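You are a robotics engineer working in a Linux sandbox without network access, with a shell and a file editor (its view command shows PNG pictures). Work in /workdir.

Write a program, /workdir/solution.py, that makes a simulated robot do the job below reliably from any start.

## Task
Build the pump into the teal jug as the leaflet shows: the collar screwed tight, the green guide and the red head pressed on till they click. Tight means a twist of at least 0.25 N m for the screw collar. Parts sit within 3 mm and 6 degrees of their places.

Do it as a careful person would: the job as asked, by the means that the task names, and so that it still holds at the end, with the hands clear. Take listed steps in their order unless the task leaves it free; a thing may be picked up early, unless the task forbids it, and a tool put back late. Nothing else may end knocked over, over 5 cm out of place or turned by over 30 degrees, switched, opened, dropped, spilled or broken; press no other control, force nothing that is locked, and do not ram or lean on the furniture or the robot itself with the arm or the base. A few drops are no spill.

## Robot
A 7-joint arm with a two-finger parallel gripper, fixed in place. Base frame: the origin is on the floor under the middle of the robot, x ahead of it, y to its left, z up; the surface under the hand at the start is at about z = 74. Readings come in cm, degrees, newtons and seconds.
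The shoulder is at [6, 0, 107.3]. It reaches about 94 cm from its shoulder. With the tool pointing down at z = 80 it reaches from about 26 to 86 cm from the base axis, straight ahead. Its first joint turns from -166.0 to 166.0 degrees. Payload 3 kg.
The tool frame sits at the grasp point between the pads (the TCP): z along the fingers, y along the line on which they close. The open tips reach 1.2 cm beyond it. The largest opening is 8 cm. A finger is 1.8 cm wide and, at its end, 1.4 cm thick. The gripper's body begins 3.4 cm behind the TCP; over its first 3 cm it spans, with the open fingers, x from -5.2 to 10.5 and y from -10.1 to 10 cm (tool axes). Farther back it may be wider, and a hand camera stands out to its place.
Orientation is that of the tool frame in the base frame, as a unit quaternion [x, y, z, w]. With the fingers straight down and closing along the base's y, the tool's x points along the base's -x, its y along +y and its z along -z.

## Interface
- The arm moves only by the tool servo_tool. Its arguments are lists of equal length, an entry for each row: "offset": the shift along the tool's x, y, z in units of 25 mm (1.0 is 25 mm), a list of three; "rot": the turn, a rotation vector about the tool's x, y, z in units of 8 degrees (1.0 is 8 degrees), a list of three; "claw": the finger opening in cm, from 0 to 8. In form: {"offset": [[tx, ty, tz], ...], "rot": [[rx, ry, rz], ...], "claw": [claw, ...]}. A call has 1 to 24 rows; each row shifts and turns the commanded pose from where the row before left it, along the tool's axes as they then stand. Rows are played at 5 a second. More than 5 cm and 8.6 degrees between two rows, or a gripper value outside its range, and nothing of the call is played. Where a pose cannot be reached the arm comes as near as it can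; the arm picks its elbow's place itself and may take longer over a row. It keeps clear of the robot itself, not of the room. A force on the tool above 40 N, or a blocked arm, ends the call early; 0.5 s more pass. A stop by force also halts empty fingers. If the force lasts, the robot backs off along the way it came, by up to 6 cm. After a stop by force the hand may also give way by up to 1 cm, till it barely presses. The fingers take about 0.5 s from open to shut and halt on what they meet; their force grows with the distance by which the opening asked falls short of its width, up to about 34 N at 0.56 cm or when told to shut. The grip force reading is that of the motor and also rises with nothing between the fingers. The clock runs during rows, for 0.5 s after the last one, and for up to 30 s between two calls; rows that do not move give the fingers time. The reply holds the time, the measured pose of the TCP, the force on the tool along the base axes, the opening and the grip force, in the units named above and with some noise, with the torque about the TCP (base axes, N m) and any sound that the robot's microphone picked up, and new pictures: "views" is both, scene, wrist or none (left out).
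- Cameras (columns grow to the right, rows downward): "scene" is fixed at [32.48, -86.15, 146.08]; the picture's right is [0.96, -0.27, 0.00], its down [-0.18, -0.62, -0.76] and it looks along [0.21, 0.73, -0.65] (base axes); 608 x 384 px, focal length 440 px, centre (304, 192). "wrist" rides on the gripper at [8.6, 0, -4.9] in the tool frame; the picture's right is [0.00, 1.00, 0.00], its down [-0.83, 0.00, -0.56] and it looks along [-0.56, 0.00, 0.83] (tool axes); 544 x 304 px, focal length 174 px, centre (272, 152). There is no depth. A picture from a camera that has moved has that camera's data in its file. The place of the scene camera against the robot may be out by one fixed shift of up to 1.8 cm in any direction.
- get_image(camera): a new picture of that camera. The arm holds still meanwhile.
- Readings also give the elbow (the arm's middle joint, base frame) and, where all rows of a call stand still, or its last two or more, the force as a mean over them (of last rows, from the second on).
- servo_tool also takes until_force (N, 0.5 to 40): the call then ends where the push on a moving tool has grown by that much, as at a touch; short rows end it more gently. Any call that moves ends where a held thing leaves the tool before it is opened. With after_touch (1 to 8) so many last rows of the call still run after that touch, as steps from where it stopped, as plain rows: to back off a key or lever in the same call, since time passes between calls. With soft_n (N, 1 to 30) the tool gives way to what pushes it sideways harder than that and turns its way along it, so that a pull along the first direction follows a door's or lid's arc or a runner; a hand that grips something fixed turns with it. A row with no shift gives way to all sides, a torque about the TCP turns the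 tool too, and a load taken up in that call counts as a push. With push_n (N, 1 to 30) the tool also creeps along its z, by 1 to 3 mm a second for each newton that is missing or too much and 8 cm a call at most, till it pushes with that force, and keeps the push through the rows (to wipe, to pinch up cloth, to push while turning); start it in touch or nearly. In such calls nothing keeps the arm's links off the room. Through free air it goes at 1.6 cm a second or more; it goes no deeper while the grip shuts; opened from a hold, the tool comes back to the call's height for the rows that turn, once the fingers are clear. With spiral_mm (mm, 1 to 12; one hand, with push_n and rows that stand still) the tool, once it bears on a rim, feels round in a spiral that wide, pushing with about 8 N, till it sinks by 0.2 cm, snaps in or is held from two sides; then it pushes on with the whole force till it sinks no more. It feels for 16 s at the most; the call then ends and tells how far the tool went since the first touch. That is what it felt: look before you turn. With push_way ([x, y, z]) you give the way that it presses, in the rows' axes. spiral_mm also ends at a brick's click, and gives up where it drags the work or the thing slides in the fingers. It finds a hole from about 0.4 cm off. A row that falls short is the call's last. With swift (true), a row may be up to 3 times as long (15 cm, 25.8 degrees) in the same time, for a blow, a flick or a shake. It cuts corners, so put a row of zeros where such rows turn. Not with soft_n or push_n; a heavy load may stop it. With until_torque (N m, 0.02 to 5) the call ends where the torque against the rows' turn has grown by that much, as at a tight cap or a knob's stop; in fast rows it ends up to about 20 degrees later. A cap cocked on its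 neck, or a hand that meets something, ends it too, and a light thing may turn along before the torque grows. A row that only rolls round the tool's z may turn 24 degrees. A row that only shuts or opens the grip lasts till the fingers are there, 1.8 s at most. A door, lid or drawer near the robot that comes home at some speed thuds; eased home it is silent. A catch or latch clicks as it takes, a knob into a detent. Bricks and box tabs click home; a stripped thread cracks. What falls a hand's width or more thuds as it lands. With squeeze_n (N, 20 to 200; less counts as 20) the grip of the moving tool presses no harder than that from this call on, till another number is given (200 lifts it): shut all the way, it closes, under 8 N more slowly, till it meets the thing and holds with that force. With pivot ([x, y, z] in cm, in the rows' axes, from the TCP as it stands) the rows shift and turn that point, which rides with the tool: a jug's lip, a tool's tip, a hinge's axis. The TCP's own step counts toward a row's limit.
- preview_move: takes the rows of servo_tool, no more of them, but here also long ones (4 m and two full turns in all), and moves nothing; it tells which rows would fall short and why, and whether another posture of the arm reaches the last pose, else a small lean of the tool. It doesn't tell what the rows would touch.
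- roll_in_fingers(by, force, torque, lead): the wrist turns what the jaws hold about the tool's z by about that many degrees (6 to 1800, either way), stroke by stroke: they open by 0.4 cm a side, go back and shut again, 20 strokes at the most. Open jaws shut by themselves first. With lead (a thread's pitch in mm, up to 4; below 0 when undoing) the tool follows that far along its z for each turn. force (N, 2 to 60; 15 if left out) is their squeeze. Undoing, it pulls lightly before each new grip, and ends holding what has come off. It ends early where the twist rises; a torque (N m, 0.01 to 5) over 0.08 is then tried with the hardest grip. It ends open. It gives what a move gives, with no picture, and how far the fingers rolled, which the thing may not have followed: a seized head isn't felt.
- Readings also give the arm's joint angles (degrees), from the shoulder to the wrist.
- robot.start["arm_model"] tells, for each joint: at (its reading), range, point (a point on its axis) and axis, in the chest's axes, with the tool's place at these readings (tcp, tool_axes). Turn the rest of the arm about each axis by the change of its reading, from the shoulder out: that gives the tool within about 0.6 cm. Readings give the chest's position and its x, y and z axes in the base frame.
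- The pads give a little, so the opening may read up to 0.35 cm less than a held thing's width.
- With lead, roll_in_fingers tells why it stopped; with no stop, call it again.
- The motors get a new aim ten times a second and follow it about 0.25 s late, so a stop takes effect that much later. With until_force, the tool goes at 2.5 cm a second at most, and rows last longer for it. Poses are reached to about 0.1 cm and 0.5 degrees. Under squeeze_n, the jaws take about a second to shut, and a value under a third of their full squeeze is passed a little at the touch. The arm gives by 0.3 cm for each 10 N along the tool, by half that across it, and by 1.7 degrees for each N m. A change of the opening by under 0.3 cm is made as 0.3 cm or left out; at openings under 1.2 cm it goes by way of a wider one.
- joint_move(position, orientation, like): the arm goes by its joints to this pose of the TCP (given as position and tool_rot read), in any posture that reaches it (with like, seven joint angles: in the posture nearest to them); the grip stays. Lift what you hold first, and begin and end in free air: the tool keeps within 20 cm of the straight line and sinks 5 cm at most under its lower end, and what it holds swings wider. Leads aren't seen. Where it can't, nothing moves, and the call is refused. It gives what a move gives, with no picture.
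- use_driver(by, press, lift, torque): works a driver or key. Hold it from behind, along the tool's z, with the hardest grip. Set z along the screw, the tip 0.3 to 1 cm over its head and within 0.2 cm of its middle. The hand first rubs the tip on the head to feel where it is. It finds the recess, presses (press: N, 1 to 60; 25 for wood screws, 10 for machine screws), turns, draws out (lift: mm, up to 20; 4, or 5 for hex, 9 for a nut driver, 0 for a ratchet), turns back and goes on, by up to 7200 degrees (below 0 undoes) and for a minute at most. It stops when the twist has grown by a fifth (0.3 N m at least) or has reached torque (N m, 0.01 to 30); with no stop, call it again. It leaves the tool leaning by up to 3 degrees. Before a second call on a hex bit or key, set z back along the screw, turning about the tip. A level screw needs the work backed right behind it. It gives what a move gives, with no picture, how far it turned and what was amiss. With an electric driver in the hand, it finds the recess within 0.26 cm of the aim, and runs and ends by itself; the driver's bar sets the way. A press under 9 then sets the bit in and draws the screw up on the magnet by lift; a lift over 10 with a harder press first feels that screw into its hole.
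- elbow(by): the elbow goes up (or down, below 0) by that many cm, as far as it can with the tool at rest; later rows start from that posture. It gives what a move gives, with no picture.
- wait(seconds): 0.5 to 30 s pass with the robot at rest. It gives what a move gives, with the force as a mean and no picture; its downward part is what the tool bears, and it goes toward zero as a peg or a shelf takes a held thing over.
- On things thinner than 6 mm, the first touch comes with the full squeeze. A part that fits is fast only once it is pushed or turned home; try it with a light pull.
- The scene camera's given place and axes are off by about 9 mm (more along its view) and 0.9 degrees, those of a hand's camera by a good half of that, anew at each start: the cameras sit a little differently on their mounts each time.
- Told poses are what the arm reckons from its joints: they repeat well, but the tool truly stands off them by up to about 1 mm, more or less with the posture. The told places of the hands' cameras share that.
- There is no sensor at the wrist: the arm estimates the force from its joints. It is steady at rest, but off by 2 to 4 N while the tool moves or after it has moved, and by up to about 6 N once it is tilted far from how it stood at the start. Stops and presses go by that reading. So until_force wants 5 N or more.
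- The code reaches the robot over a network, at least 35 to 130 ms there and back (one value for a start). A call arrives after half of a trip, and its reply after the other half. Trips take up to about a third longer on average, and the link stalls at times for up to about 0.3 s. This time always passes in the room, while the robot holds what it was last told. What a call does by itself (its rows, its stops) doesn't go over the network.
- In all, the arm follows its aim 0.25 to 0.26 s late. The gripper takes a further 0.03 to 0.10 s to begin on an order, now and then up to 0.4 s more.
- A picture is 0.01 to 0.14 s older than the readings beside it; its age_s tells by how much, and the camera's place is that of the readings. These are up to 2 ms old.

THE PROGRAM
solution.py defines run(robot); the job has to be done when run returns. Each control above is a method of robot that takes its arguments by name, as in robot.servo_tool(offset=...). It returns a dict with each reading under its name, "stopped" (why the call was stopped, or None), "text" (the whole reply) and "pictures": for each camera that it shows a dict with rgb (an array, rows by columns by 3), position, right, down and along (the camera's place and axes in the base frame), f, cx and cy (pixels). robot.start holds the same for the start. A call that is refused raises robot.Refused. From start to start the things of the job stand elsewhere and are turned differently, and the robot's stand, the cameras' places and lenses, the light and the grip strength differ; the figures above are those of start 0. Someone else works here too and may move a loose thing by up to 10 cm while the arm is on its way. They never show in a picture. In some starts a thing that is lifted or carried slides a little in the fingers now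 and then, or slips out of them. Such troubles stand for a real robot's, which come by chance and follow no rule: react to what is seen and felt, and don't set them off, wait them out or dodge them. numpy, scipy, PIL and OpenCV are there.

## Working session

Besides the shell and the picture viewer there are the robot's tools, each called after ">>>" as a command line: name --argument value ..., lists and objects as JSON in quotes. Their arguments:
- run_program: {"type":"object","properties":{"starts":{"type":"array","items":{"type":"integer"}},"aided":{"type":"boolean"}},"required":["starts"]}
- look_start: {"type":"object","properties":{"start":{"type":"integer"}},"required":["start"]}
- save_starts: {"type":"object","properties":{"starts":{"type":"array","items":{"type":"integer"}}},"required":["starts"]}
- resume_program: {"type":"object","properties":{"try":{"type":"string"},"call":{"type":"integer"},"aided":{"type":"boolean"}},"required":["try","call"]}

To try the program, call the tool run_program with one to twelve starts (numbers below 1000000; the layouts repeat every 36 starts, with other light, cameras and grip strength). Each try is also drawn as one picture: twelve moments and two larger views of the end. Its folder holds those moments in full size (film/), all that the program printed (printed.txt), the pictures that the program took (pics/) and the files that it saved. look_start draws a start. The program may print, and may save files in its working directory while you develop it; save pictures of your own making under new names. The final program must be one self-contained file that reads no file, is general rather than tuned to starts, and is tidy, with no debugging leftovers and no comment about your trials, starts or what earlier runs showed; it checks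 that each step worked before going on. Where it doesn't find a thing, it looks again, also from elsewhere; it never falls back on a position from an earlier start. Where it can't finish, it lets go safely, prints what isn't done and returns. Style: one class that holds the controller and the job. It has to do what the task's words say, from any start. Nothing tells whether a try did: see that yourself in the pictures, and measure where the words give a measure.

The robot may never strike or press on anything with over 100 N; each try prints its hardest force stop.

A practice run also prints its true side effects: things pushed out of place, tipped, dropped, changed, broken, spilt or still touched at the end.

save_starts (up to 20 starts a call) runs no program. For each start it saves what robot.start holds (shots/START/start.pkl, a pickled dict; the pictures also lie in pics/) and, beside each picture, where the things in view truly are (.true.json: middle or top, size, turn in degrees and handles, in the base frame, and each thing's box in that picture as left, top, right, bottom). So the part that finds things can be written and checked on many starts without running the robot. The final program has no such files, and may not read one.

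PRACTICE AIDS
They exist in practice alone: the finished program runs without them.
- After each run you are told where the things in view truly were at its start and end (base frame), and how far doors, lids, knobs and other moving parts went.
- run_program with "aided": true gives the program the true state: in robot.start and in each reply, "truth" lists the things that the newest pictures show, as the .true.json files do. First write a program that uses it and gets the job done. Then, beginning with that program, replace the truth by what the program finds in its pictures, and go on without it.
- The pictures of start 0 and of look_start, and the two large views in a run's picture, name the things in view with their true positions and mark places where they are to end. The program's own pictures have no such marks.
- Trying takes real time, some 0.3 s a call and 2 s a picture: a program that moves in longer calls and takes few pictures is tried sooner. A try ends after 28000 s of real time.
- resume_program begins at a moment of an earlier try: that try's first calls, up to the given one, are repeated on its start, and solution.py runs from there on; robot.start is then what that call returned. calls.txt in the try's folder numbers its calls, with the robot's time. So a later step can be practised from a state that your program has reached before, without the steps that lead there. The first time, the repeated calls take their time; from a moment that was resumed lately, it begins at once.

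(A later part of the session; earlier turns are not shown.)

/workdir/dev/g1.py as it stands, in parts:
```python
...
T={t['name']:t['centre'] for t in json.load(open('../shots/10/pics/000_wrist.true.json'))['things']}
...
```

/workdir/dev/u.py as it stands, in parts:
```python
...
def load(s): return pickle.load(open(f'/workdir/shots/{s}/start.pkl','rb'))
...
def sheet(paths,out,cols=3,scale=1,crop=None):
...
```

```bash
cd /workdir && cat dev/rec.py dev/bench.py dev/u.py dev/geo.py; cat shots/0/pics/000_scene.true.json | head -80
```

```text
import pickle, time, numpy as np
class Rec:
    """records calls and replies"""
    def __init__(s,robot): s._r=robot; s.start=robot.start; s.Refused=robot.Refused; s.log=[]; s.t0=time.time(); s.n=0
    def __getattr__(s,name):
        f=getattr(s._r,name)
        def call(**kw):
            s.n+=1
            try: o=f(**kw)
            except s.Refused as e: s.log.append((name,kw,e.args[0] if e.args else '')); print('  REFUSED',name,e); raise
            s.log.append((name,kw,o)); return o
        return call
    def save(s): pickle.dump((dict(s.start),s.log),open('log.pkl','wb')); print('real %.0f s'%(time.time()-s.t0))
import numpy as np, cv2
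from scipy.optimize import minimize
from u import proj, onz
def grid(*axes):
    return np.stack(np.meshgrid(*axes,indexing='ij'),-1).reshape(-1,len(axes))
L=np.linspace
TEAL=grid(L(-4,4,4),L(-4,4,4),[7.5,10])
WOOD=np.vstack([grid([3.6,6,8.4],L(16.2,23,5),[.6]),grid([4.3,7.7],[24.7,29.6],[2,4.5,7.4]),grid([-6.4,6.4],[-7,-4,4,7],[.6]),grid([-4,0,4],[-7.7,7.7],[.6]),grid([-5.8,5.8],[-2,2],[2.5]),grid([-2,2],[-5.8,5.8],[2.5])])
BARE=np.vstack([grid([-8.5,8.5],L(-8,8,5),[0]),grid(L(-7,7,5),[-10,10],[0]),grid([1.5,10.5],L(16,30,5),[0]),grid([4,8],[14,32],[0])])
def maps(rgb):
    a=cv2.GaussianBlur(rgb.astype(np.float32),(0,0),1.0)
    h,w=a.shape[:2]; c=a[h//4:3*h//4,w//4:3*w//4].reshape(-1,3); c=c[np.ptp(c,axis=1)<.3*c.max(1)]
    g=np.median(c/c.mean(1,keepdims=True),0); R,G,B=np.moveaxis(a/g,-1,0)
    teal=np.clip(((np.minimum(G,1.1*B)-R)/(G+15)-.2)/.2,0,1)*(B<1.25*G)
    s=(R-B)/(R+10)
    wood=np.clip((s-.3)/.12,0,1)*np.clip(((G-B)/(R-B+1e-3)-.25)/.15,0,1)
    return teal.astype(np.float32),wood.astype(np.float32)
def place(P,b):
    c,s=np.cos(b[2]),np.sin(b[2]); return np.stack([b[0]+c*P[:,0]-s*P[:,1],b[1]+s*P[:,0]+c*P[:,1],74+P[:,2]],1)
def samp(m,uv): return cv2.remap(m,uv[None,:,0].astype('f')-.5,uv[None,:,1].astype('f')-.5,cv2.INTER_LINEAR)[0]
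def find(p):
    teal,wood=maps(p['rgb'])
    def score(b): return samp(teal,proj(p,place(TEAL,b))).mean()+samp(wood,proj(p,place(WOOD,b))).mean()*2-samp(wood,proj(p,place(BARE,b))).mean()
    n,lab,st,cen=cv2.connectedComponentsWithStats((teal>.5).astype('uint8'))
    best=[]
    for i in np.argsort(-st[1:,4])[:3]+1:
        c=onz(p,*cen[i],81.5)
        C=[(score((c[0]+dx,c[1]+dy,a)),(c[0]+dx,c[1]+dy,a)) for a in np.radians(np.arange(-180,180,5)) for dx in(-1.5,0,1.5) for dy in(-1.5,0,1.5)]
        b=np.array(max(C)[1]); r=minimize(lambda b:-score(b),b,method='Nelder-Mead',options=dict(initial_simplex=b+np.vstack([np.zeros(3),np.diag([1,1,.05])])))
        best.append((-r.fun,r.x))
    best.sort(key=lambda t:-t[0]); return best
if __name__=='__main__':
    from u import *
    import pickle
    out={}
    for s in range(36):
        d=load(s); b=find(d['pictures']['scene']); j=truth(s).get('teal quart jug')
        print(s,'%.2f %.2f'%(b[0][0],b[1][0]),b[0][1][:2].round(1),np.degrees(b[0][1][2]).round(1),j and (j['centre'],j['yaw']+90))
        out[s]=b[0][1]
    pickle.dump(out,open('bench0.pkl','wb'))
    import collections; A=collections.defaultdict(list)
    for s,b in out.items():
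        for n,t in truth(s).items():
            c=np.array(t['centre'][:2])-b[:2]; A[n].append([c@[np.cos(b[2]),np.sin(b[2])],c@[-np.sin(b[2]),np.cos(b[2])]])
    for n,a in A.items(): print(n,np.min(a,0).round(),np.max(a,0).round())
import json,pickle,numpy as np
from PIL import Image
def load(s): return pickle.load(open(f'/workdir/shots/{s}/start.pkl','rb'))
def truth(s):
    T={}
    for c in('scene','wrist'):
        for t in json.load(open(f'/workdir/shots/{s}/pics/000_{c}.true.json'))['things']: T[t['name']]=t
    return T
def ray(p,u,v):
    d=np.array(p['along'])+np.array(p['right'])*(u-p['cx'])/p['f']+np.array(p['down'])*(v-p['cy'])/p['f']
    return np.array(p['position']),d/np.linalg.norm(d)
def onz(p,u,v,z):
    o,d=ray(p,u,v); return o+d*(z-o[2])/d[2]
def proj(p,X):
    d=np.asarray(X,float)-np.array(p['position']); z=d@np.array(p['along'])
    return np.stack([p['cx']+p['f']*(d@np.array(p['right']))/z,p['cy']+p['f']*(d@np.array(p['down']))/z],-1)
def pic(path):
    p=json.load(open(path.replace('.png','.json'))); p['rgb']=np.array(Image.open(path).convert('RGB')); return p
def sheet(paths,out,cols=3,scale=1,crop=None):
    ims=[Image.open(p).convert('RGB') if isinstance(p,str) else Image.fromarray(p) for p in paths]
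    if crop: ims=[m.crop(crop) for m in ims]
    ims=[m.resize((int(m.width*scale),int(m.height*scale)),Image.BICUBIC) for m in ims]
    w=max(m.width for m in ims);h=max(m.height for m in ims)
    W=Image.new('RGB',(w*cols,h*((len(ims)+cols-1)//cols)))
    for i,m in enumerate(ims): W.paste(m,(w*(i%cols),h*(i//cols)))
    W.save(out)
"""dev: joint fit of hand-eye and shapes"""
import numpy as np, cv2, json
from scipy.spatial.transform import Rotation as Rot
from scipy.optimize import least_squares
from scipy.ndimage import map_coordinates, gaussian_filter
from u import *
def inside(prof,r,z):
    c=np.zeros(r.shape,bool); n=len(prof)
    for i in range(n):
        (r0,z0),(r1,z1)=prof[i],prof[(i+1)%n]
        if z0==z1: continue
        c^=((z0>z)!=(z1>z))&(r<r0+(z-z0)*(r1-r0)/(z1-z0))
    return c
def samples(prof,C,n=60,crease=True):
    """(seg,t,phi,kind) kind 0 ring silhouette,1 limb,2 crease"""
    prof=np.asarray(prof,float); m=len(prof); d=np.roll(prof,-1,0)-prof; L=np.linalg.norm(d,axis=1); N=np.stack([d[:,1],-d[:,0]],1)/L[:,None]
    out=[]; ph=np.linspace(0,2*np.pi,n,endpoint=False); ce=C[0]*np.cos(ph)+C[1]*np.sin(ph)
    for i,(r,z) in enumerate(prof):
        a,b=N[i-1],N[i]
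        if r>0 and a[0]*b[1]-a[1]*b[0]>0:
            fa=a[0]*(ce-r)+a[1]*(C[2]-z)>0; fb=b[0]*(ce-r)+b[1]*(C[2]-z)>0
            nn=(a+b)/np.linalg.norm(a+b)
            for p in ph[fa!=fb]: out.append((i,0,p,0,*nn))
            if crease and a@b<0.3:
                for p in ph[fa&fb]: out.append((i,0,p,2,*nn))
        if b[0]>0.2:
            for t in (np.arange(max(1,int(L[i]/0.15)))+.5)/max(1,int(L[i]/0.15)):
                rr,zz=prof[i]+t*d[i]; c=(rr-b[1]*(C[2]-zz)/b[0])/np.hypot(C[0],C[1])
                if abs(c)<1:
                    for sg in(1,-1): out.append((i,t,np.arctan2(C[1],C[0])+sg*np.arccos(c),1,*b))
    S=np.array(out); X,T=points(prof,S)
    Nn=np.stack([S[:,4]*np.cos(S[:,2]),S[:,4]*np.sin(S[:,2]),S[:,5]],1)
    V=C-X; V/=np.linalg.norm(V,axis=1)[:,None]
    Q=(X+0.02*Nn)[:,None]+V[:,None]*np.arange(0.05,8,0.08)[None,:,None]
    hid=inside(prof,np.hypot(Q[...,0],Q[...,1]),Q[...,2]).any(1)
    return S[~hid]
def points(prof,S):
    prof=np.asarray(prof,float); i=S[:,0].astype(int); d=(np.roll(prof,-1,0)-prof)[i]; rz=prof[i]+S[:,1:2]*d; c,s=np.cos(S[:,2]),np.sin(S[:,2])
    X=np.stack([rz[:,0]*c,rz[:,0]*s,rz[:,1]],1)
    T=np.where((S[:,3]==1)[:,None],np.stack([d[:,0]*c,d[:,0]*s,d[:,1]],1),np.stack([-s,c,0*s],1))
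    return X,T/np.linalg.norm(T,axis=1)[:,None]
def cam(p,h):
    R=np.stack([p['right'],p['down'],p['along']],1); 
    return np.array(p['position'])+R@h[:3], R@Rot.from_rotvec(h[3:6],degrees=True).as_matrix()
def pr(p,h,X):
    c,R=cam(p,h); q=(X-c)@R; xy=q[:,:2]/q[:,2:]
    if len(h)>6: xy=xy*(1+h[6]+h[7]*(xy**2).sum(1,keepdims=True))
    return xy*p['f']+[p['cx']-.5,p['cy']-.5]
def search(img,uv,nrm,w):
    t=np.arange(-w-1,w+1.01,0.25); tg=np.stack([-nrm[:,1],nrm[:,0]],1)
    P=uv[:,None]+nrm[:,None]*t[None,:,None]
    pf=0
    for k in(-1,0,1):
        Q=P+k*tg[:,None]; pf=pf+np.stack([map_coordinates(img[...,c],[Q[...,1],Q[...,0]],order=1,mode='nearest') for c in range(3)],-1)/3
    g=np.linalg.norm(pf[:,4:]-pf[:,:-4],axis=2); tt=t[2:-2]
    pk=np.zeros(g.shape,bool); pk[:,1:-1]=(g[:,1:-1]>=g[:,:-2])&(g[:,1:-1]>=g[:,2:])
    k=np.argmax((pk*np.minimum(g,22)*np.exp(-.5*(tt/w)**2*3))[:,2:-2],1)+2
    idx=np.clip(k[:,None]+np.arange(-4,5),0,len(tt)-1); gg=np.take_along_axis(g,idx,1); ww=np.maximum(gg-0.5*gg.max(1,keepdims=True),0)+1e-9
    return (ww*tt[idx]).sum(1)/ww.sum(1), gg.max(1)
def draw(p,uvs,k=4,pad=12):
    a=np.concatenate(uvs); x0,y0=np.maximum(a.min(0)-pad,0).astype(int); x1,y1=(a.max(0)+pad).astype(int)
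    im=(255*(p['rgb'][y0:y1,x0:x1]/255.)**.7).astype('uint8'); k=min(440/im.shape[1],440/im.shape[0])
    im=cv2.resize(im,None,fx=k,fy=k,interpolation=cv2.INTER_CUBIC)
    for uv,col in zip(uvs,((255,0,255),(0,255,0),(0,255,255))):
        for u,v in uv: cv2.circle(im,(int((u-x0+.5)*k),int((v-y0+.5)*k)),1,col,-1)
    return im[::-1,::-1].copy()
{"time_s": 0.0, "things": [{"name": "neck seal", "centre": [77.4, 14.5, 74.7], "size": [3.7, 3.7, 1.5], "yaw": -98.0, "tilt": 0, "foot_top_z": [74.0, 75.5], "box": [363, 124, 375, 135]}, {"name": "pump barrel", "centre": [74.7, -7.3, 75.3], "size": [3.7, 3.7, 13.2], "yaw": 6.0, "tilt": 84, "foot_top_z": [72.3, 78.3], "box": [378, 161, 409, 192]}, {"name": "pump spring", "centre": [51.9, 17.1, 76.0], "size": [1.9, 1.8, 4.0], "yaw": 109.0, "tilt": 0, "foot_top_z": [74.0, 78.0], "box": [280, 128, 287, 143]}, {"name": "pump piston", "centre": [58.1, 8.1, 77.5], "size": [2.0, 2.0, 7.0], "yaw": 4.0, "tilt": 0, "foot_top_z": [74.0, 81.0], "box": [309, 133, 316, 157]}, {"name": "dose ring", "centre": [69.7, -31.4, 74.6], "size": [2.1, 2.1, 1.2], "yaw": 82.0, "tilt": 0, "foot_top_z": [74.0, 75.2], "box": [409, 242, 420, 253]}, {"name": "screw collar", "centre": [45.7, -19.1, 75.0], "size": [4.8, 4.8, 2.0], "yaw": -36.0, "tilt": 0, "foot_top_z": [74.0, 76.0], "box": [283, 219, 304, 240]}, {"name": "stem guide", "centre": [57.0, -27.8, 74.8], "size": [3.2, 3.2, 1.7], "yaw": 65.0, "tilt": 0, "foot_top_z": [74.0, 75.7], "box": [347, 239, 362, 253]}, {"name": "pump head", "centre": [59.9, -47.5, 75.2], "size": [7.7, 3.6, 2.4], "yaw": 131.0, "tilt": 0, "foot_top_z": [74.0, 76.4], "box": [386, 308, 427, 336]}]}
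```

```bash
cd /workdir && ls runs/009_start0/pics runs/005_start10 && cd dev && python -c "
from u import *
import glob
ps=sorted(glob.glob('/workdir/runs/009_start0/pics/*wrist.png'))
print(ps)
sheet(ps[-9:],'m.png',cols=3)
"
```

```text
runs/005_start10:
barrel_a.json
barrel_a.png
barrel_b.json
barrel_b.png
calls.txt
collar_a.json
collar_a.png
collar_b.json
collar_b.png
film
film.png
guide_a.json
guide_a.png
head_a.json
head_a.png
head_b.json
head_b.png
jug_a.json
jug_a.png
jug_b.json
jug_b.png
jug_c.json
jug_c.png
pics
piston_a.json
piston_a.png
printed.txt
ring_a.json
ring_a.png
ring_b.json
ring_b.png
seal_a.json
seal_a.png
seal_b.json
seal_b.png
solution.py
spring_a.json
spring_a.png
stand_a.json
stand_a.png
stand_b.json
stand_b.png

runs/009_start0/pics:
000_scene.json
000_scene.png
000_wrist.json
000_wrist.png
003_wrist.json
003_wrist.png
007_wrist.json
007_wrist.png
010_wrist.json
010_wrist.png
014_wrist.json
014_wrist.png
018_wrist.json
018_wrist.png
021_wrist.json
021_wrist.png
025_wrist.json
025_wrist.png
028_wrist.json
028_wrist.png
032_wrist.json
032_wrist.png
033_scene.json
033_scene.png
['/workdir/runs/009_start0/pics/000_wrist.png', '/workdir/runs/009_start0/pics/003_wrist.png', '/workdir/runs/009_start0/pics/007_wrist.png', '/workdir/runs/009_start0/pics/010_wrist.png', '/workdir/runs/009_start0/pics/014_wrist.png', '/workdir/runs/009_start0/pics/018_wrist.png', '/workdir/runs/009_start0/pics/021_wrist.png', '/workdir/runs/009_start0/pics/025_wrist.png', '/workdir/runs/009_start0/pics/028_wrist.png', '/workdir/runs/009_start0/pics/032_wrist.png']
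```

View /workdir/dev/m.png

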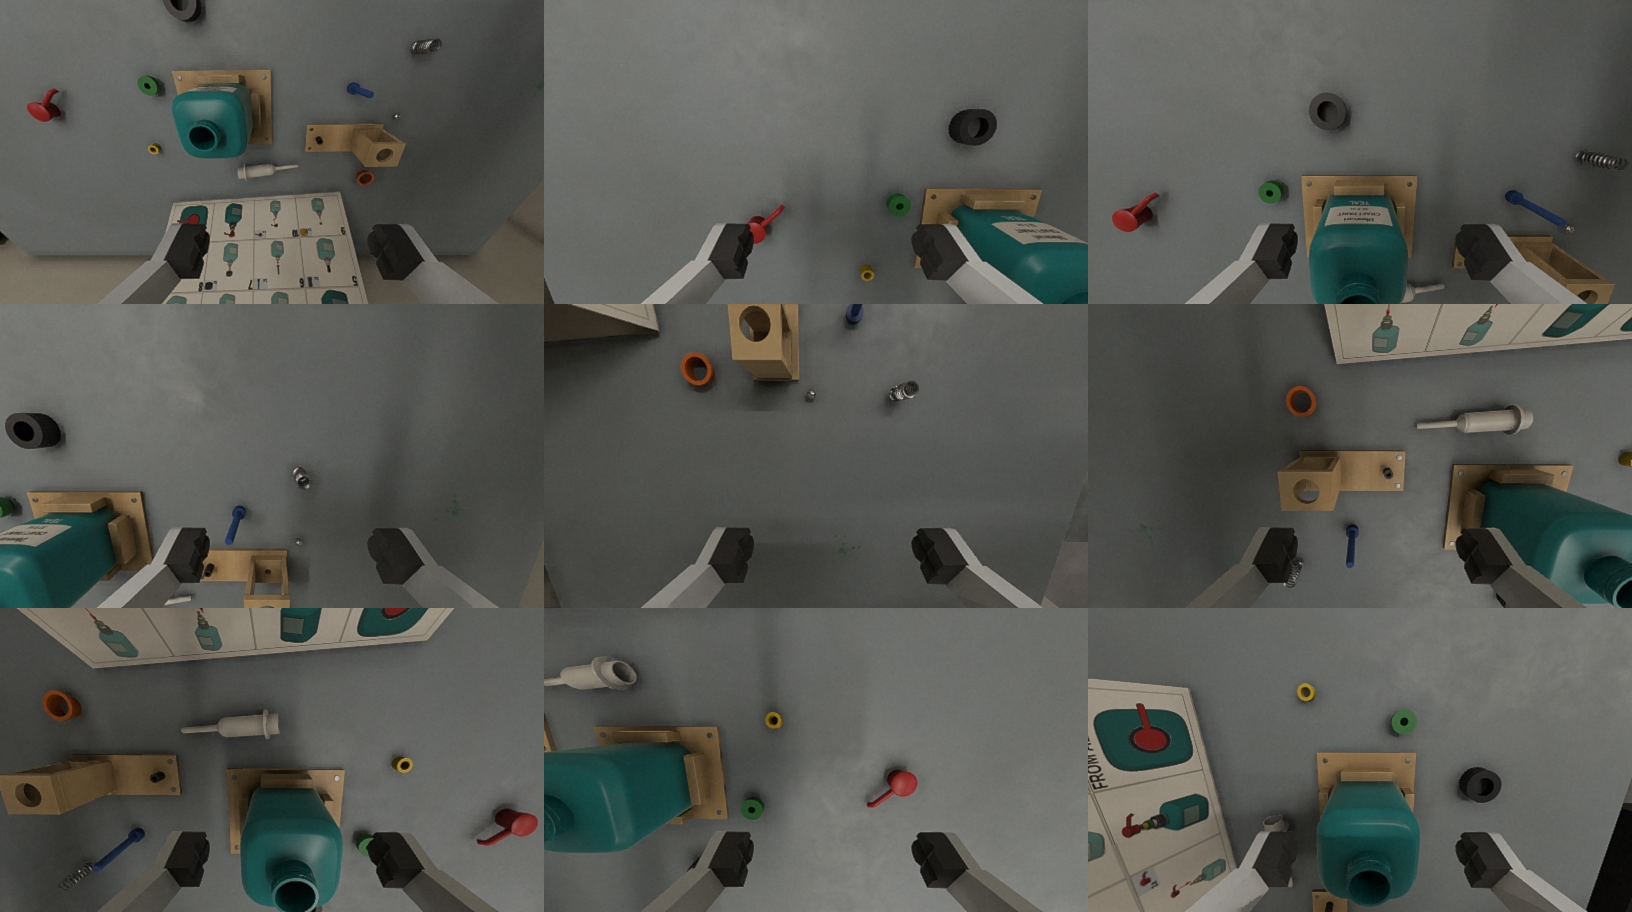

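View /workdir/start0/pics/000_scene.png

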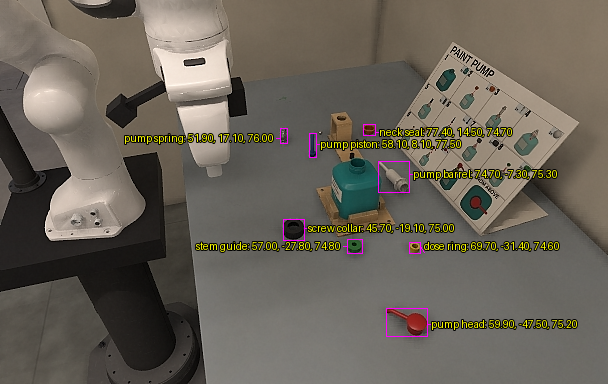

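>>> run_program --starts '[23,24,25,26,27,28,29,30,31,32,33,34]' --aided true

```text
start 23: the program ran to its end; ended at 36 s after 28 calls; force stops 0; side effects: none; picture: runs/011_start23/film.png
truly, at the start (base frame, cm): neck seal middle [15.6, -47.7, 74.7], turned 20.0 degrees; pump barrel middle [68.6, -61.7, 75.3], turned 18.0 degrees; pump spring middle [27.9, -42.7, 76.0], turned -8.0 degrees; pump piston middle [51.2, -71.2, 77.5], turned -17.0 degrees; dose ring middle [17.6, -56.8, 74.6], turned -70.0 degrees; screw collar middle [18.6, -66.9, 75.0], turned -45.0 degrees; stem guide middle [6.5, -38.6, 74.8], turned -13.0 degrees; pump head middle [10.6, -56.7, 75.2], turned -79.0 degrees
truly, at the end (base frame, cm): neck seal middle [15.6, -47.7, 74.7], turned 20.0 degrees; pump barrel middle [68.6, -61.7, 75.3], turned 18.0 degrees; pump spring middle [27.9, -42.7, 76.0], turned -8.0 degrees; pump piston middle [51.2, -71.2, 77.5], turned -17.0 degrees; dose ring middle [17.6, -56.8, 74.6], turned -70.0 degrees; screw collar middle [18.6, -66.9, 75.0], turned -45.0 degrees; stem guide middle [6.5, -38.6, 74.8], turned -13.0 degrees; pump head middle [10.6, -56.7, 75.2], turned -79.0 degrees; teal quart jug middle [30.0, -56.8, 81.0], turned 180.0 degrees; pump leaflet middle [23.3, -83.2, 87.3], turned -175.0 degrees
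real 26 s

start 24: the program ran to its end; ended at 32 s after 28 calls; force stops 0; side effects: none; picture: runs/011_start24/film.png
truly, at the start (base frame, cm): neck seal middle [71.8, 46.7, 74.7], turned -125.0 degrees; pump barrel middle [42.3, 42.9, 75.3], turned -7.0 degrees; valve ball middle [46.7, 45.7, 75.2], turned 161.0 degrees; pump spring middle [64.7, 58.6, 76.0], turned 68.0 degrees; pump piston middle [29.1, 66.5, 77.5], turned -140.0 degrees; dose ring middle [61.4, 54.2, 74.6], turned -45.0 degrees; screw collar middle [66.9, 36.8, 75.0], turned 159.0 degrees; stem guide middle [78.7, 25.5, 74.8], turned 34.0 degrees; pump head middle [56.6, 31.8, 75.2], turned 46.0 degrees
truly, at the end (base frame, cm): neck seal middle [71.8, 46.7, 74.7], turned -125.0 degrees; pump barrel middle [42.3, 42.9, 75.3], turned -7.0 degrees; valve ball middle [46.7, 45.7, 75.2], turned 161.0 degrees; pump spring middle [64.7, 58.6, 76.0], turned 68.0 degrees; pump piston middle [29.1, 66.5, 77.5], turned -140.0 degrees; dose ring middle [61.4, 54.2, 74.6], turned -45.0 degrees; screw collar middle [66.9, 36.8, 75.0], turned 159.0 degrees; pump head middle [56.6, 31.8, 75.2], turned 46.0 degrees; teal quart jug middle [54.3, 47.2, 81.0], turned -45.0 degrees; pump leaflet middle [74.8, 67.9, 87.3], turned -48.0 degrees
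real 21 s

start 25: the program ran to its end; ended at 34 s after 28 calls; force stops 0; side effects: none; picture: runs/011_start25/film.png
truly, at the start (base frame, cm): neck seal middle [72.3, 12.2, 74.7], turned -14.0 degrees; pump barrel middle [50.3, 25.6, 75.3], turned 140.0 degrees; pump spring middle [56.0, 44.6, 76.0], turned 43.0 degrees; pump piston middle [55.7, 61.8, 77.5], turned 33.0 degrees; dose ring middle [88.9, 26.5, 74.6], turned -118.0 degrees; screw collar middle [82.0, 9.4, 75.0], turned -165.0 degrees; stem guide middle [91.4, 3.4, 74.8], turned 74.0 degrees; pump head middle [72.7, -2.4, 75.2], turned 153.0 degrees
truly, at the end (base frame, cm): neck seal middle [72.3, 12.2, 74.7], turned -14.0 degrees; pump barrel middle [50.3, 25.6, 75.3], turned 140.0 degrees; valve ball middle [79.7, 19.7, 75.2], turned 124.0 degrees; pump spring middle [56.0, 44.6, 76.0], turned 43.0 degrees; pump piston middle [55.7, 61.8, 77.5], turned 33.0 degrees; dose ring middle [88.9, 26.5, 74.6], turned -118.0 degrees; screw collar middle [82.0, 9.4, 75.0], turned -165.0 degrees; stem guide middle [91.4, 3.4, 74.8], turned 74.0 degrees; pump head middle [72.7, -2.4, 75.2], turned 153.0 degrees; teal quart jug middle [75.5, 26.0, 81.0], turned -45.0 degrees; pump leaflet middle [91.7, 50.0, 87.3], turned -62.0 degrees
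real 24 s

start 26: the program ran to its end; ended at 32 s after 28 calls; force stops 0; side effects: none; picture: runs/011_start26/film.png
truly, at the start (base frame, cm): neck seal middle [58.4, 1.6, 74.7], turned 12.0 degrees; pump barrel middle [57.8, 57.0, 75.3], turned -8.0 degrees; pump spring middle [51.4, 32.6, 76.0], turned 180.0 degrees; pump piston middle [75.3, 35.7, 77.5], turned -150.0 degrees; dose ring middle [50.1, 7.3, 74.6], turned 138.0 degrees; screw collar middle [44.8, -5.0, 75.0], turned -41.0 degrees; stem guide middle [65.2, -6.6, 74.8], turned -95.0 degrees; pump head middle [46.6, 22.3, 75.2], turned -88.0 degrees; teal quart jug middle [61.8, 15.0, 81.0], turned -90.0 degrees
truly, at the end (base frame, cm): neck seal middle [58.4, 1.6, 74.7], turned 12.0 degrees; pump barrel middle [57.8, 57.0, 75.3], turned -8.0 degrees; pump spring middle [51.4, 32.6, 76.0], turned 180.0 degrees; dose ring middle [50.1, 7.3, 74.6], turned 138.0 degrees; screw collar middle [44.8, -5.0, 75.0], turned -41.0 degrees; stem guide middle [65.2, -6.6, 74.8], turned -95.0 degrees; pump head middle [46.6, 22.3, 75.2], turned -88.0 degrees; teal quart jug middle [61.8, 15.0, 81.0], turned -90.0 degrees; pump leaflet middle [88.7, 9.6, 87.3], turned -79.0 degrees
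real 24 s

start 27: the program ran to its end; ended at 34 s after 28 calls; force stops 0; side effects: none; picture: runs/011_start27/film.png
truly, at the start (base frame, cm): neck seal middle [23.7, 48.0, 74.7], turned -159.0 degrees; pump barrel middle [32.7, 58.7, 75.3], turned -126.0 degrees; valve ball middle [46.0, 36.3, 74.6], turned 64.0 degrees; pump spring middle [16.4, 52.3, 76.0], turned 137.0 degrees; pump piston middle [40.0, 53.5, 77.5], turned 57.0 degrees; dose ring middle [62.8, 24.8, 74.6], turned 84.0 degrees; screw collar middle [52.5, 20.0, 75.0], turned 168.0 degrees; stem guide middle [47.6, 29.2, 74.8], turned -161.0 degrees; pump head middle [37.2, 40.5, 75.2], turned -82.0 degrees; teal quart jug middle [47.2, 47.2, 81.0], turned -45.0 degrees
truly, at the end (base frame, cm): neck seal middle [23.7, 48.0, 74.7], turned -159.0 degrees; pump barrel middle [32.7, 58.7, 75.3], turned -126.0 degrees; valve ball middle [46.0, 36.3, 74.6], turned 64.0 degrees; pump spring middle [16.4, 52.3, 76.0], turned 137.0 degrees; pump piston middle [40.0, 53.5, 77.5], turned 57.0 degrees; dose ring middle [62.8, 24.8, 74.6], turned 84.0 degrees; screw collar middle [52.5, 20.0, 75.0], turned 168.0 degrees; stem guide middle [47.6, 29.2, 74.8], turned -161.0 degrees; pump head middle [37.2, 40.5, 75.2], turned -82.0 degrees; teal quart jug middle [47.2, 47.2, 81.0], turned -45.0 degrees; pump leaflet middle [66.4, 54.7, 87.3], turned -46.0 degrees
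real 25 s

start 28: the program ran to its end; ended at 34 s after 29 calls; force stops 0; side effects: none; picture: runs/011_start28/film.png
truly, at the start (base frame, cm): neck seal middle [24.3, 50.5, 74.7], turned -16.0 degrees; pump barrel middle [24.3, 61.5, 75.3], turned 166.0 degrees; pump spring middle [9.8, 77.8, 76.0], turned 65.0 degrees; pump piston middle [36.4, 64.6, 77.5], turned -77.0 degrees; dose ring middle [68.8, 40.7, 74.6], turned -41.0 degrees; screw collar middle [56.3, 52.6, 75.0], turned 147.0 degrees; stem guide middle [49.2, 38.6, 74.8], turned 91.0 degrees; pump head middle [26.9, 34.3, 75.2], turned -63.0 degrees
truly, at the end (base frame, cm): neck seal middle [24.3, 50.5, 74.7], turned -16.0 degrees; pump barrel middle [24.3, 61.5, 75.3], turned 166.0 degrees; pump spring middle [9.8, 77.8, 76.0], turned 65.0 degrees; pump piston middle [36.4, 64.6, 77.5], turned -77.0 degrees; dose ring middle [68.8, 40.7, 74.6], turned -41.0 degrees; screw collar middle [56.3, 52.6, 75.0], turned 147.0 degrees; stem guide middle [49.2, 38.6, 74.8], turned 91.0 degrees; pump head middle [26.9, 34.3, 75.2], turned -63.0 degrees; teal quart jug middle [40.2, 54.3, 81.0], turned -45.0 degrees; pump leaflet middle [63.6, 70.1, 87.3], turned -51.0 degrees
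real 25 s

start 29: the program ran to its end; ended at 32 s after 28 calls; force stops 0; side effects: none; picture: runs/011_start29/film.png
truly, at the start (base frame, cm): neck seal middle [40.4, 14.2, 74.7], turned 147.0 degrees; pump barrel middle [76.0, 0.5, 75.3], turned -12.0 degrees; pump spring middle [60.9, 18.7, 76.0], turned 167.0 degrees; pump piston middle [46.8, 26.5, 77.5], turned -7.0 degrees; dose ring middle [48.5, 6.0, 74.6], turned -127.0 degrees; screw collar middle [56.6, -16.0, 75.0], turned 166.0 degrees; stem guide middle [64.9, -22.2, 74.8], turned -57.0 degrees; pump head middle [57.0, -31.1, 75.2], turned -100.0 degrees; teal quart jug middle [61.8, 0.0, 81.0], turned -90.0 degrees
truly, at the end (base frame, cm): neck seal middle [40.4, 14.2, 74.7], turned 147.0 degrees; pump barrel middle [76.0, 0.5, 75.3], turned -12.0 degrees; valve ball middle [45.2, -2.5, 74.6], turned 40.0 degrees; pump spring middle [60.9, 18.7, 76.0], turned 167.0 degrees; pump piston middle [46.8, 26.5, 77.5], turned -7.0 degrees; dose ring middle [48.5, 6.0, 74.6], turned -127.0 degrees; screw collar middle [56.6, -16.0, 75.0], turned 166.0 degrees; stem guide middle [64.9, -22.2, 74.8], turned -57.0 degrees; pump head middle [57.0, -31.1, 75.2], turned -100.0 degrees; teal quart jug middle [61.8, 0.0, 81.0], turned -90.0 degrees; pump leaflet middle [90.3, 1.4, 87.3], turned -93.0 degrees
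real 23 s

start 30: the program ran to its end; ended at 36 s after 28 calls; force stops 0; side effects: none; picture: runs/011_start30/film.png
truly, at the start (base frame, cm): neck seal middle [54.3, 58.7, 74.7], turned -150.0 degrees; pump barrel middle [18.2, 52.3, 75.3], turned 140.0 degrees; valve ball middle [61.3, 50.6, 74.6], turned -27.0 degrees; pump spring middle [41.6, 36.5, 76.0], turned 154.0 degrees; pump piston middle [25.1, 44.6, 77.5], turned -160.0 degrees; dose ring middle [43.7, 65.3, 74.6], turned -100.0 degrees; screw collar middle [47.0, 27.3, 75.0], turned 46.0 degrees; stem guide middle [67.8, 38.7, 74.8], turned -140.0 degrees; pump head middle [55.8, 41.6, 75.2], turned 36.0 degrees
truly, at the end (base frame, cm): neck seal middle [54.3, 58.7, 74.7], turned -150.0 degrees; pump barrel middle [18.2, 52.3, 75.3], turned 140.0 degrees; valve ball middle [61.3, 50.6, 74.6], turned -27.0 degrees; pump spring middle [41.6, 36.5, 76.0], turned 154.0 degrees; pump piston middle [25.1, 44.6, 77.5], turned -160.0 degrees; dose ring middle [43.7, 65.3, 74.6], turned -100.0 degrees; screw collar middle [47.0, 27.3, 75.0], turned 46.0 degrees; stem guide middle [67.8, 38.7, 74.8], turned -140.0 degrees; pump head middle [55.8, 41.6, 75.2], turned 36.0 degrees; teal quart jug middle [43.7, 50.8, 81.0], turned -45.0 degrees; pump leaflet middle [68.0, 70.7, 87.3], turned -39.0 degrees
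real 26 s

start 31: the program ran to its end; ended at 34 s after 28 calls; force stops 0; side effects: none; picture: runs/011_start31/film.png
truly, at the start (base frame, cm): neck seal middle [66.8, 49.7, 74.7], turned 56.0 degrees; pump barrel middle [43.6, 66.8, 75.3], turned 102.0 degrees; pump spring middle [39.0, 41.0, 76.0], turned 81.0 degrees; pump piston middle [33.3, 58.1, 77.5], turned -118.0 degrees; dose ring middle [56.6, 43.7, 74.6], turned -87.0 degrees; screw collar middle [35.3, 24.5, 75.0], turned -89.0 degrees; stem guide middle [61.9, 39.2, 74.8], turned 103.0 degrees; pump head middle [72.2, 40.6, 75.2], turned 177.0 degrees
truly, at the end (base frame, cm): neck seal middle [66.8, 49.7, 74.7], turned 56.0 degrees; pump barrel middle [43.6, 66.8, 75.3], turned 102.0 degrees; valve ball middle [48.2, 74.1, 74.6], turned 107.0 degrees; pump spring middle [39.0, 41.0, 76.0], turned 81.0 degrees; pump piston middle [33.3, 58.1, 77.5], turned -118.0 degrees; dose ring middle [56.6, 43.7, 74.6], turned -87.0 degrees; screw collar middle [35.3, 24.5, 75.0], turned -89.0 degrees; stem guide middle [61.9, 39.2, 74.8], turned 103.0 degrees; pump head middle [72.2, 40.6, 75.2], turned 177.0 degrees; teal quart jug middle [47.2, 54.3, 81.0], turned -45.0 degrees; pump leaflet middle [64.2, 77.0, 87.3], turned -45.0 degrees
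real 23 s

start 32: the program ran to its end; ended at 35 s after 28 calls; force stops 0; side effects: none; picture: runs/011_start32/film.png
truly, at the start (base frame, cm): neck seal middle [59.2, 44.4, 74.7], turned 136.0 degrees; pump barrel middle [55.6, 31.8, 75.3], turned 170.0 degrees; valve ball middle [48.4, 26.5, 74.6], turned -144.0 degrees; pump spring middle [45.5, 43.7, 76.0], turned 161.0 degrees; pump piston middle [48.6, 10.1, 77.5], turned 98.0 degrees; dose ring middle [71.5, 2.9, 74.6], turned -167.0 degrees; screw collar middle [58.4, 19.6, 75.0], turned -19.0 degrees; stem guide middle [49.5, -12.1, 74.8], turned 178.0 degrees; pump head middle [43.7, -3.8, 75.2], turned 3.0 degrees; teal quart jug middle [61.8, 5.0, 81.0], turned -90.0 degrees
truly, at the end (base frame, cm): pump barrel middle [55.6, 31.8, 75.3], turned 170.0 degrees; valve ball middle [48.4, 26.5, 74.6], turned -144.0 degrees; pump piston middle [48.6, 10.1, 77.5], turned 98.0 degrees; dose ring middle [71.5, 2.9, 74.6], turned -167.0 degrees; screw collar middle [58.4, 19.6, 75.0], turned -19.0 degrees; stem guide middle [49.5, -12.1, 74.8], turned 178.0 degrees; pump head middle [43.7, -3.8, 75.2], turned 3.0 degrees; teal quart jug middle [61.8, 5.0, 81.0], turned -90.0 degrees; pump leaflet middle [90.0, 15.6, 87.3], turned -96.0 degrees
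real 25 s

start 33: the program ran to its end; ended at 32 s after 28 calls; force stops 0; side effects: none; picture: runs/011_start33/film.png
truly, at the start (base frame, cm): neck seal middle [70.7, 17.1, 74.7], turned -84.0 degrees; pump barrel middle [54.7, 9.0, 75.3], turned -23.0 degrees; pump spring middle [62.2, -2.2, 76.0], turned 107.0 degrees; pump piston middle [53.3, -13.7, 77.5], turned 115.0 degrees; dose ring middle [71.2, -11.4, 74.6], turned -117.0 degrees; screw collar middle [57.8, -20.3, 75.0], turned 64.0 degrees; stem guide middle [71.4, -37.7, 74.8], turned -72.0 degrees; pump head middle [74.1, -51.0, 75.2], turned -163.0 degrees
truly, at the end (base frame, cm): neck seal middle [70.7, 17.1, 74.7], turned -84.0 degrees; pump barrel middle [54.7, 9.0, 75.3], turned -23.0 degrees; pump spring middle [62.2, -2.2, 76.0], turned 107.0 degrees; pump piston middle [53.3, -13.7, 77.5], turned 115.0 degrees; dose ring middle [71.2, -11.4, 74.6], turned -117.0 degrees; screw collar middle [57.8, -20.3, 75.0], turned 64.0 degrees; stem guide middle [71.4, -37.7, 74.8], turned -72.0 degrees; pump head middle [74.1, -51.0, 75.2], turned -163.0 degrees; teal quart jug middle [71.8, -25.0, 81.0], turned -90.0 degrees; pump leaflet middle [99.0, -27.0, 87.3], turned -80.0 degrees
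real 23 s

start 34: the program ran to its end; ended at 31 s after 28 calls; force stops 0; side effects: none; picture: runs/011_start34/film.png
truly, at the start (base frame, cm): neck seal middle [35.0, 28.4, 74.7], turned -17.0 degrees; pump barrel middle [75.7, 27.0, 75.3], turned -2.0 degrees; pump spring middle [43.4, 48.3, 76.0], turned -78.0 degrees; pump piston middle [70.2, 13.7, 77.5], turned -165.0 degrees; dose ring middle [65.9, -5.0, 74.6], turned 48.0 degrees; screw collar middle [68.5, -19.0, 75.0], turned 67.0 degrees; stem guide middle [48.5, -14.7, 74.8], turned -146.0 degrees; pump head middle [49.0, 11.7, 75.2], turned -150.0 degrees; teal quart jug middle [61.8, 15.0, 81.0], turned -90.0 degrees
truly, at the end (base frame, cm): neck seal middle [35.0, 28.4, 74.7], turned -17.0 degrees; pump barrel middle [75.7, 27.0, 75.3], turned -2.0 degrees; pump spring middle [43.4, 48.3, 76.0], turned -78.0 degrees; pump piston middle [70.2, 13.7, 77.5], turned -165.0 degrees; dose ring middle [65.9, -5.0, 74.6], turned 48.0 degrees; screw collar middle [68.5, -19.0, 75.0], turned 67.0 degrees; stem guide middle [48.5, -14.7, 74.8], turned -146.0 degrees; pump head middle [49.0, 11.7, 75.2], turned -150.0 degrees; teal quart jug middle [61.8, 15.0, 81.0], turned -90.0 degrees; pump leaflet middle [92.5, 12.5, 87.3], turned -82.0 degrees
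real 22 s
```

```bash
cd /workdir/dev && cat g1.py && cat > tr.py <<'E'
import pickle,glob,numpy as np
def survey(s):
    f=sorted(glob.glob(f'/workdir/runs/0[01][0189]_start{s}/log.pkl'))
    f=[x for x in f if x.split('/')[3][:3] in('008','009','010','011')]
    return pickle.load(open(f[-1],'rb'))
def alltruth(s):
    st,log=survey(s); T={}
    for o in [st]+[l[2] for l in log]:
        if isinstance(o,dict):
            t=o.get('truth') or []
            for x in (t['things'] if isinstance(t,dict) else t): T[x['name']]=x
    return T
if __name__=='__main__':
    for s in (10,0):
        for n,t in alltruth(s).items(): print(s,n,t['centre'],t['yaw'],t['tilt'],t['size'])
E
python tr.py
```

```text
from geo import *
import sys
d='../runs/005_start10/'
G=dict(ring_R=1.05,ring_r=.65,ring_h=1.2,col_R=2.35,col_r=1.3,col_h=2.0,seal_R=1.85,seal_r=1.38,seal_s=1.55,seal_h=1.5,seal_f=1.2,pis_R=1.0,pis_r=.5,pis_h=7,pis_f=.9,neck_R=1.9,neck_r=1.63,neck_h=13.4,gd_R=1.6,gd_r=.53,gd_h=1.7,
 b_tube=.42,b_z1=4.9,b_z2=5.9,b_R=1.27,b_z3=11.4,b_z4=11.7,b_F=1.85,b_T=1.27,b_r=1.05,b_h=13.2,b_tilt=84.,b_yaw=3.,b_z=75.3)
T={t['name']:t['centre'] for t in json.load(open('../shots/10/pics/000_wrist.true.json'))['things']}
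for n,k in dict(ring='dose ring',col='screw collar',seal='neck seal',pis='pump piston',neck='teal quart jug',gd='stem guide',b='pump barrel').items(): G[n+'_x'],G[n+'_y']=T[k][:2]
def shape(n,g):
    v=lambda k:g[n+'_'+k]
    R=np.eye(3); t=np.array([v('x'),v('y'),74.])
    if n=='ring': P=[(v('r'),0),(v('R'),0),(v('R'),v('h')),(v('r'),v('h'))]
    if n=='col': P=[(2.0,0),(v('R'),0),(v('R'),v('h')),(v('r'),v('h')),(v('r'),v('h')-.3),(2.0,v('h')-.3)]
    if n=='seal': P=[(v('r'),0),(v('s'),0),(v('s'),v('f')),(v('R'),v('f')),(v('R'),v('h')),(v('r'),v('h'))]
    if n=='pis': P=[(0,0),(v('R'),0),(v('R'),v('f')),(v('r'),v('f')),(v('r'),v('h')),(0,v('h'))]
    if n=='neck': P=[(v('r'),8),(5,8),(5,11.5),(v('R'),11.5),(v('R'),v('h')),(v('r'),v('h'))]
    if n=='gd': P=[(v('r'),0),(1.05,0),(1.05,.8),(v('R'),.8),(v('R'),v('h')),(v('r'),v('h'))]
    if n=='b':
        P=[(0,0),(v('tube'),0),(v('tube'),v('z1')),(v('R'),v('z2')),(v('R'),v('z3')),(v('F'),v('z3')),(v('F'),v('z4')),(v('T'),v('z4')),(v('T'),v('h')),(v('r'),v('h')),(v('r'),7),(0,7)]
        R=Rot.from_euler('ZY',[v('yaw'),v('tilt')],degrees=True).as_matrix(); t=np.array([v('x'),v('y'),v('z')])-R[:,2]*6.6
    return np.array(P),R,t
obs=[('ring',v) for v in 'ring_a ring_b head_a head_b jug_c'.split()]+[('col',v) for v in 'collar_a collar_b seal_a seal_b'.split()]+[('seal',v) for v in 'seal_a seal_b spring_a jug_a jug_c piston_a barrel_a'.split()]+[('pis',v) for v in 'barrel_a seal_a seal_b jug_c'.split()]+[('neck',v) for v in 'jug_a jug_b jug_c seal_a'.split()]+[('gd',v) for v in 'guide_a jug_b'.split()]+[('b',v) for v in 'barrel_a barrel_b piston_a seal_b'.split()]
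P={v:pic(d+v+'.png') for _,v in obs}
I={v:p['rgb'].astype(float) for v,p in P.items()}
keys=list(G); g0=np.array([G[k] for k in keys])
sig=np.array([0.04 if k[-2:] in('_x','_y') else 1 if k in('b_tilt','b_yaw') else .03 if k.endswith('_h') else .3 for k in keys])
# coarse hand-eye from hand-picked centres
hp=[('ring_a',(55.7,-15,75.2),(313,95)),('ring_b',(55.7,-15,75.2),(304,263)),('head_b',(55.7,-15,75.2),(436,158)),('collar_a',(44.3,7.7,76),(312,113)),('spring_a',(57,26.3,75.5),(447,204)),('jug_a',(61.8,10,87.4),(312,115)),('guide_a',(73,7.9,75.7),(312,263)),('jug_c',(55.7,-15,75.2),(614,230)),('seal_a',(57,26.3,75.5),(314,305))]
f=lambda h:np.concatenate([pr(P[v],h,np.array([X]))[0]-(np.array([543.5,303.5])-np.array(uv)/1.2) for v,X,uv in hp])
r=least_squares(f,np.zeros(6)); print(r.x,np.abs(r.fun).max())
g0=g0+np.array([.15 if k.endswith('_x') else -.12 if k.endswith('_y') else 0 for k in keys]); sig=np.array([.2 if k[-2:] in('_x','_y') else a for k,a in zip(keys,sig)])
x=np.concatenate([[-0.682,0.05,0.288,0.192,-0.209,0.088],[0,0],g0])
for it,w in enumerate((3,3,2,2,2,1.5,1.5)):
    g=dict(zip(keys,x[8:])); h=x[:8]; M=[]; ims=[]
    for n,v in obs:
        prof,R,t=shape(n,g); c,_=cam(P[v],h); S=samples(prof,(c-t)@R)
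        if n=='neck': S=S[(S[:,0]>=4)&(S[:,3]!=1)]
        X,Tn=points(prof,S); uv=pr(P[v],h,X@R.T+t); tg=pr(P[v],h,(X+.01*Tn)@R.T+t)-uv; tg/=np.linalg.norm(tg,axis=1)[:,None]; nr=np.stack([tg[:,1],-tg[:,0]],1)
        ok=(uv[:,0]>4)&(uv[:,0]<540)&(uv[:,1]>4)&(uv[:,1]<300); S,uv,nr=S[ok],uv[ok],nr[ok]
        dd,gs=search(I[v],uv,nr,w); ok=gs>9
        if len(uv)==0: print("empty",n,v,prof.round(2).tolist()); continue
        M.append((n,v,S[ok],(uv+dd[:,None]*nr)[ok],nr[ok])); ims.append(draw(P[v],[uv,M[-1][3]]))
    def f(x):
        g=dict(zip(keys,x[8:])); o=[]
        for n,v,S,e,nr in M:
            prof,R,t=shape(n,g); X,_=points(prof,S); o.append(((pr(P[v],x[:8],X@R.T+t)-e)*nr).sum(1))
        return np.concatenate(o+[(x[8:]-g0)/sig*.3,x[6:8]*(1000 if it<3 or len(sys.argv)<2 else 1)])
    r=least_squares(f,x,loss='cauchy',f_scale=w/5); x=r.x; print(it,np.median(np.abs(r.fun)),np.round(x[:8],3))
print({k:round(float(v),3) for k,v in zip(keys,x[8:])})
sheet([cv2.resize(m,None,fx=.7,fy=.7,interpolation=cv2.INTER_AREA) for m in ims],'m.png',cols=6)
10 neck seal [57.0, 26.3, 74.7] 136.0 0 [3.7, 3.7, 1.5]
10 pump barrel [42.9, 31.4, 75.3] 90.0 84 [3.7, 3.7, 13.2]
10 valve ball [46.4, 3.0, 74.6] 7.0 0 [1.3, 1.3, 1.3]
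10 pump spring [63.4, 33.1, 76.0] 124.0 0 [1.9, 1.8, 4.0]
10 pump piston [49.5, 21.6, 77.5] 104.0 0 [2.0, 2.0, 7.0]
10 dose ring [55.7, -15.0, 74.6] -119.0 0 [2.1, 2.1, 1.2]
10 screw collar [44.3, 7.7, 75.0] 167.0 0 [4.8, 4.8, 2.0]
10 stem guide [73.0, 7.9, 74.8] -101.0 0 [3.2, 3.2, 1.7]
10 pump head [59.7, -4.7, 75.2] -173.0 0 [7.7, 3.6, 2.4]
10 teal quart jug [61.8, 10.0, 81.0] -90.0 0 [10.0, 10.0, 12.8]
10 pump leaflet [88.3, 11.9, 87.3] -90.0 0 [42.0, 19.3, 26.5]
0 neck seal [77.4, 14.5, 74.7] -98.0 0 [3.7, 3.7, 1.5]
0 pump barrel [74.7, -7.3, 75.3] 6.0 84 [3.7, 3.7, 13.2]
0 pump spring [51.9, 17.1, 76.0] 109.0 0 [1.9, 1.8, 4.0]
0 pump piston [58.1, 8.1, 77.5] 4.0 0 [2.0, 2.0, 7.0]
0 dose ring [69.7, -31.4, 74.6] 82.0 0 [2.1, 2.1, 1.2]
0 screw collar [45.7, -19.1, 75.0] -36.0 0 [4.8, 4.8, 2.0]
0 stem guide [57.0, -27.8, 74.8] 65.0 0 [3.2, 3.2, 1.7]
0 pump head [59.9, -47.5, 75.2] 131.0 0 [7.7, 3.6, 2.4]
0 teal quart jug [61.8, -15.0, 81.0] -90.0 0 [10.0, 10.0, 12.8]
0 pump leaflet [93.3, -10.3, 87.3] -86.0 0 [42.0, 19.3, 26.5]
0 valve ball [63.2, 17.3, 74.6] 98.0 0 [1.3, 1.3, 1.3]
```

```bash
cd /workdir/dev && python g1.py | tail -3; grep -n "press\|torque" ../runs/005_start10/calls.txt | head -3; head -5 ../runs/005_start10/calls.txt | cut -c1-200
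```

```text
5 0.23769042559481177 [-0.685  0.048  0.29   0.192 -0.191  0.093  0.002 -0.003]
6 0.2371906989113013 [-0.686  0.048  0.289  0.192 -0.192  0.098  0.003 -0.003]
{'ring_R': 1.052, 'ring_r': 0.648, 'ring_h': 1.195, 'col_R': 2.335, 'col_r': 1.33, 'col_h': 1.975, 'seal_R': 1.857, 'seal_r': 1.378, 'seal_s': 1.472, 'seal_h': 1.423, 'seal_f': 1.132, 'pis_R': 0.988, 'pis_r': 0.501, 'pis_h': 7.033, 'pis_f': 0.914, 'neck_R': 1.851, 'neck_r': 1.61, 'neck_h': 13.309, 'gd_R': 1.595, 'gd_r': 0.529, 'gd_h': 1.583, 'b_tube': 0.408, 'b_z1': 4.877, 'b_z2': 5.914, 'b_R': 1.276, 'b_z3': 11.431, 'b_z4': 11.739, 'b_F': 1.867, 'b_T': 1.274, 'b_r': 1.107, 'b_h': 13.113, 'b_tilt': 83.818, 'b_yaw': 3.028, 'b_z': 75.264, 'ring_x': 55.844, 'ring_y': -15.157, 'col_x': 44.467, 'col_y': 7.632, 'seal_x': 57.119, 'seal_y': 26.197, 'pis_x': 49.703, 'pis_y': 21.415, 'neck_x': 61.934, 'neck_y': 9.849, 'gd_x': 73.098, 'gd_y': 7.711, 'b_x': 43.175, 'b_y': 31.258}
1 0.9 s servo_tool
2 1.7 s servo_tool
3 2.9 s servo_tool
4 4.6 s servo_tool
5 5.6 s servo_tool
```

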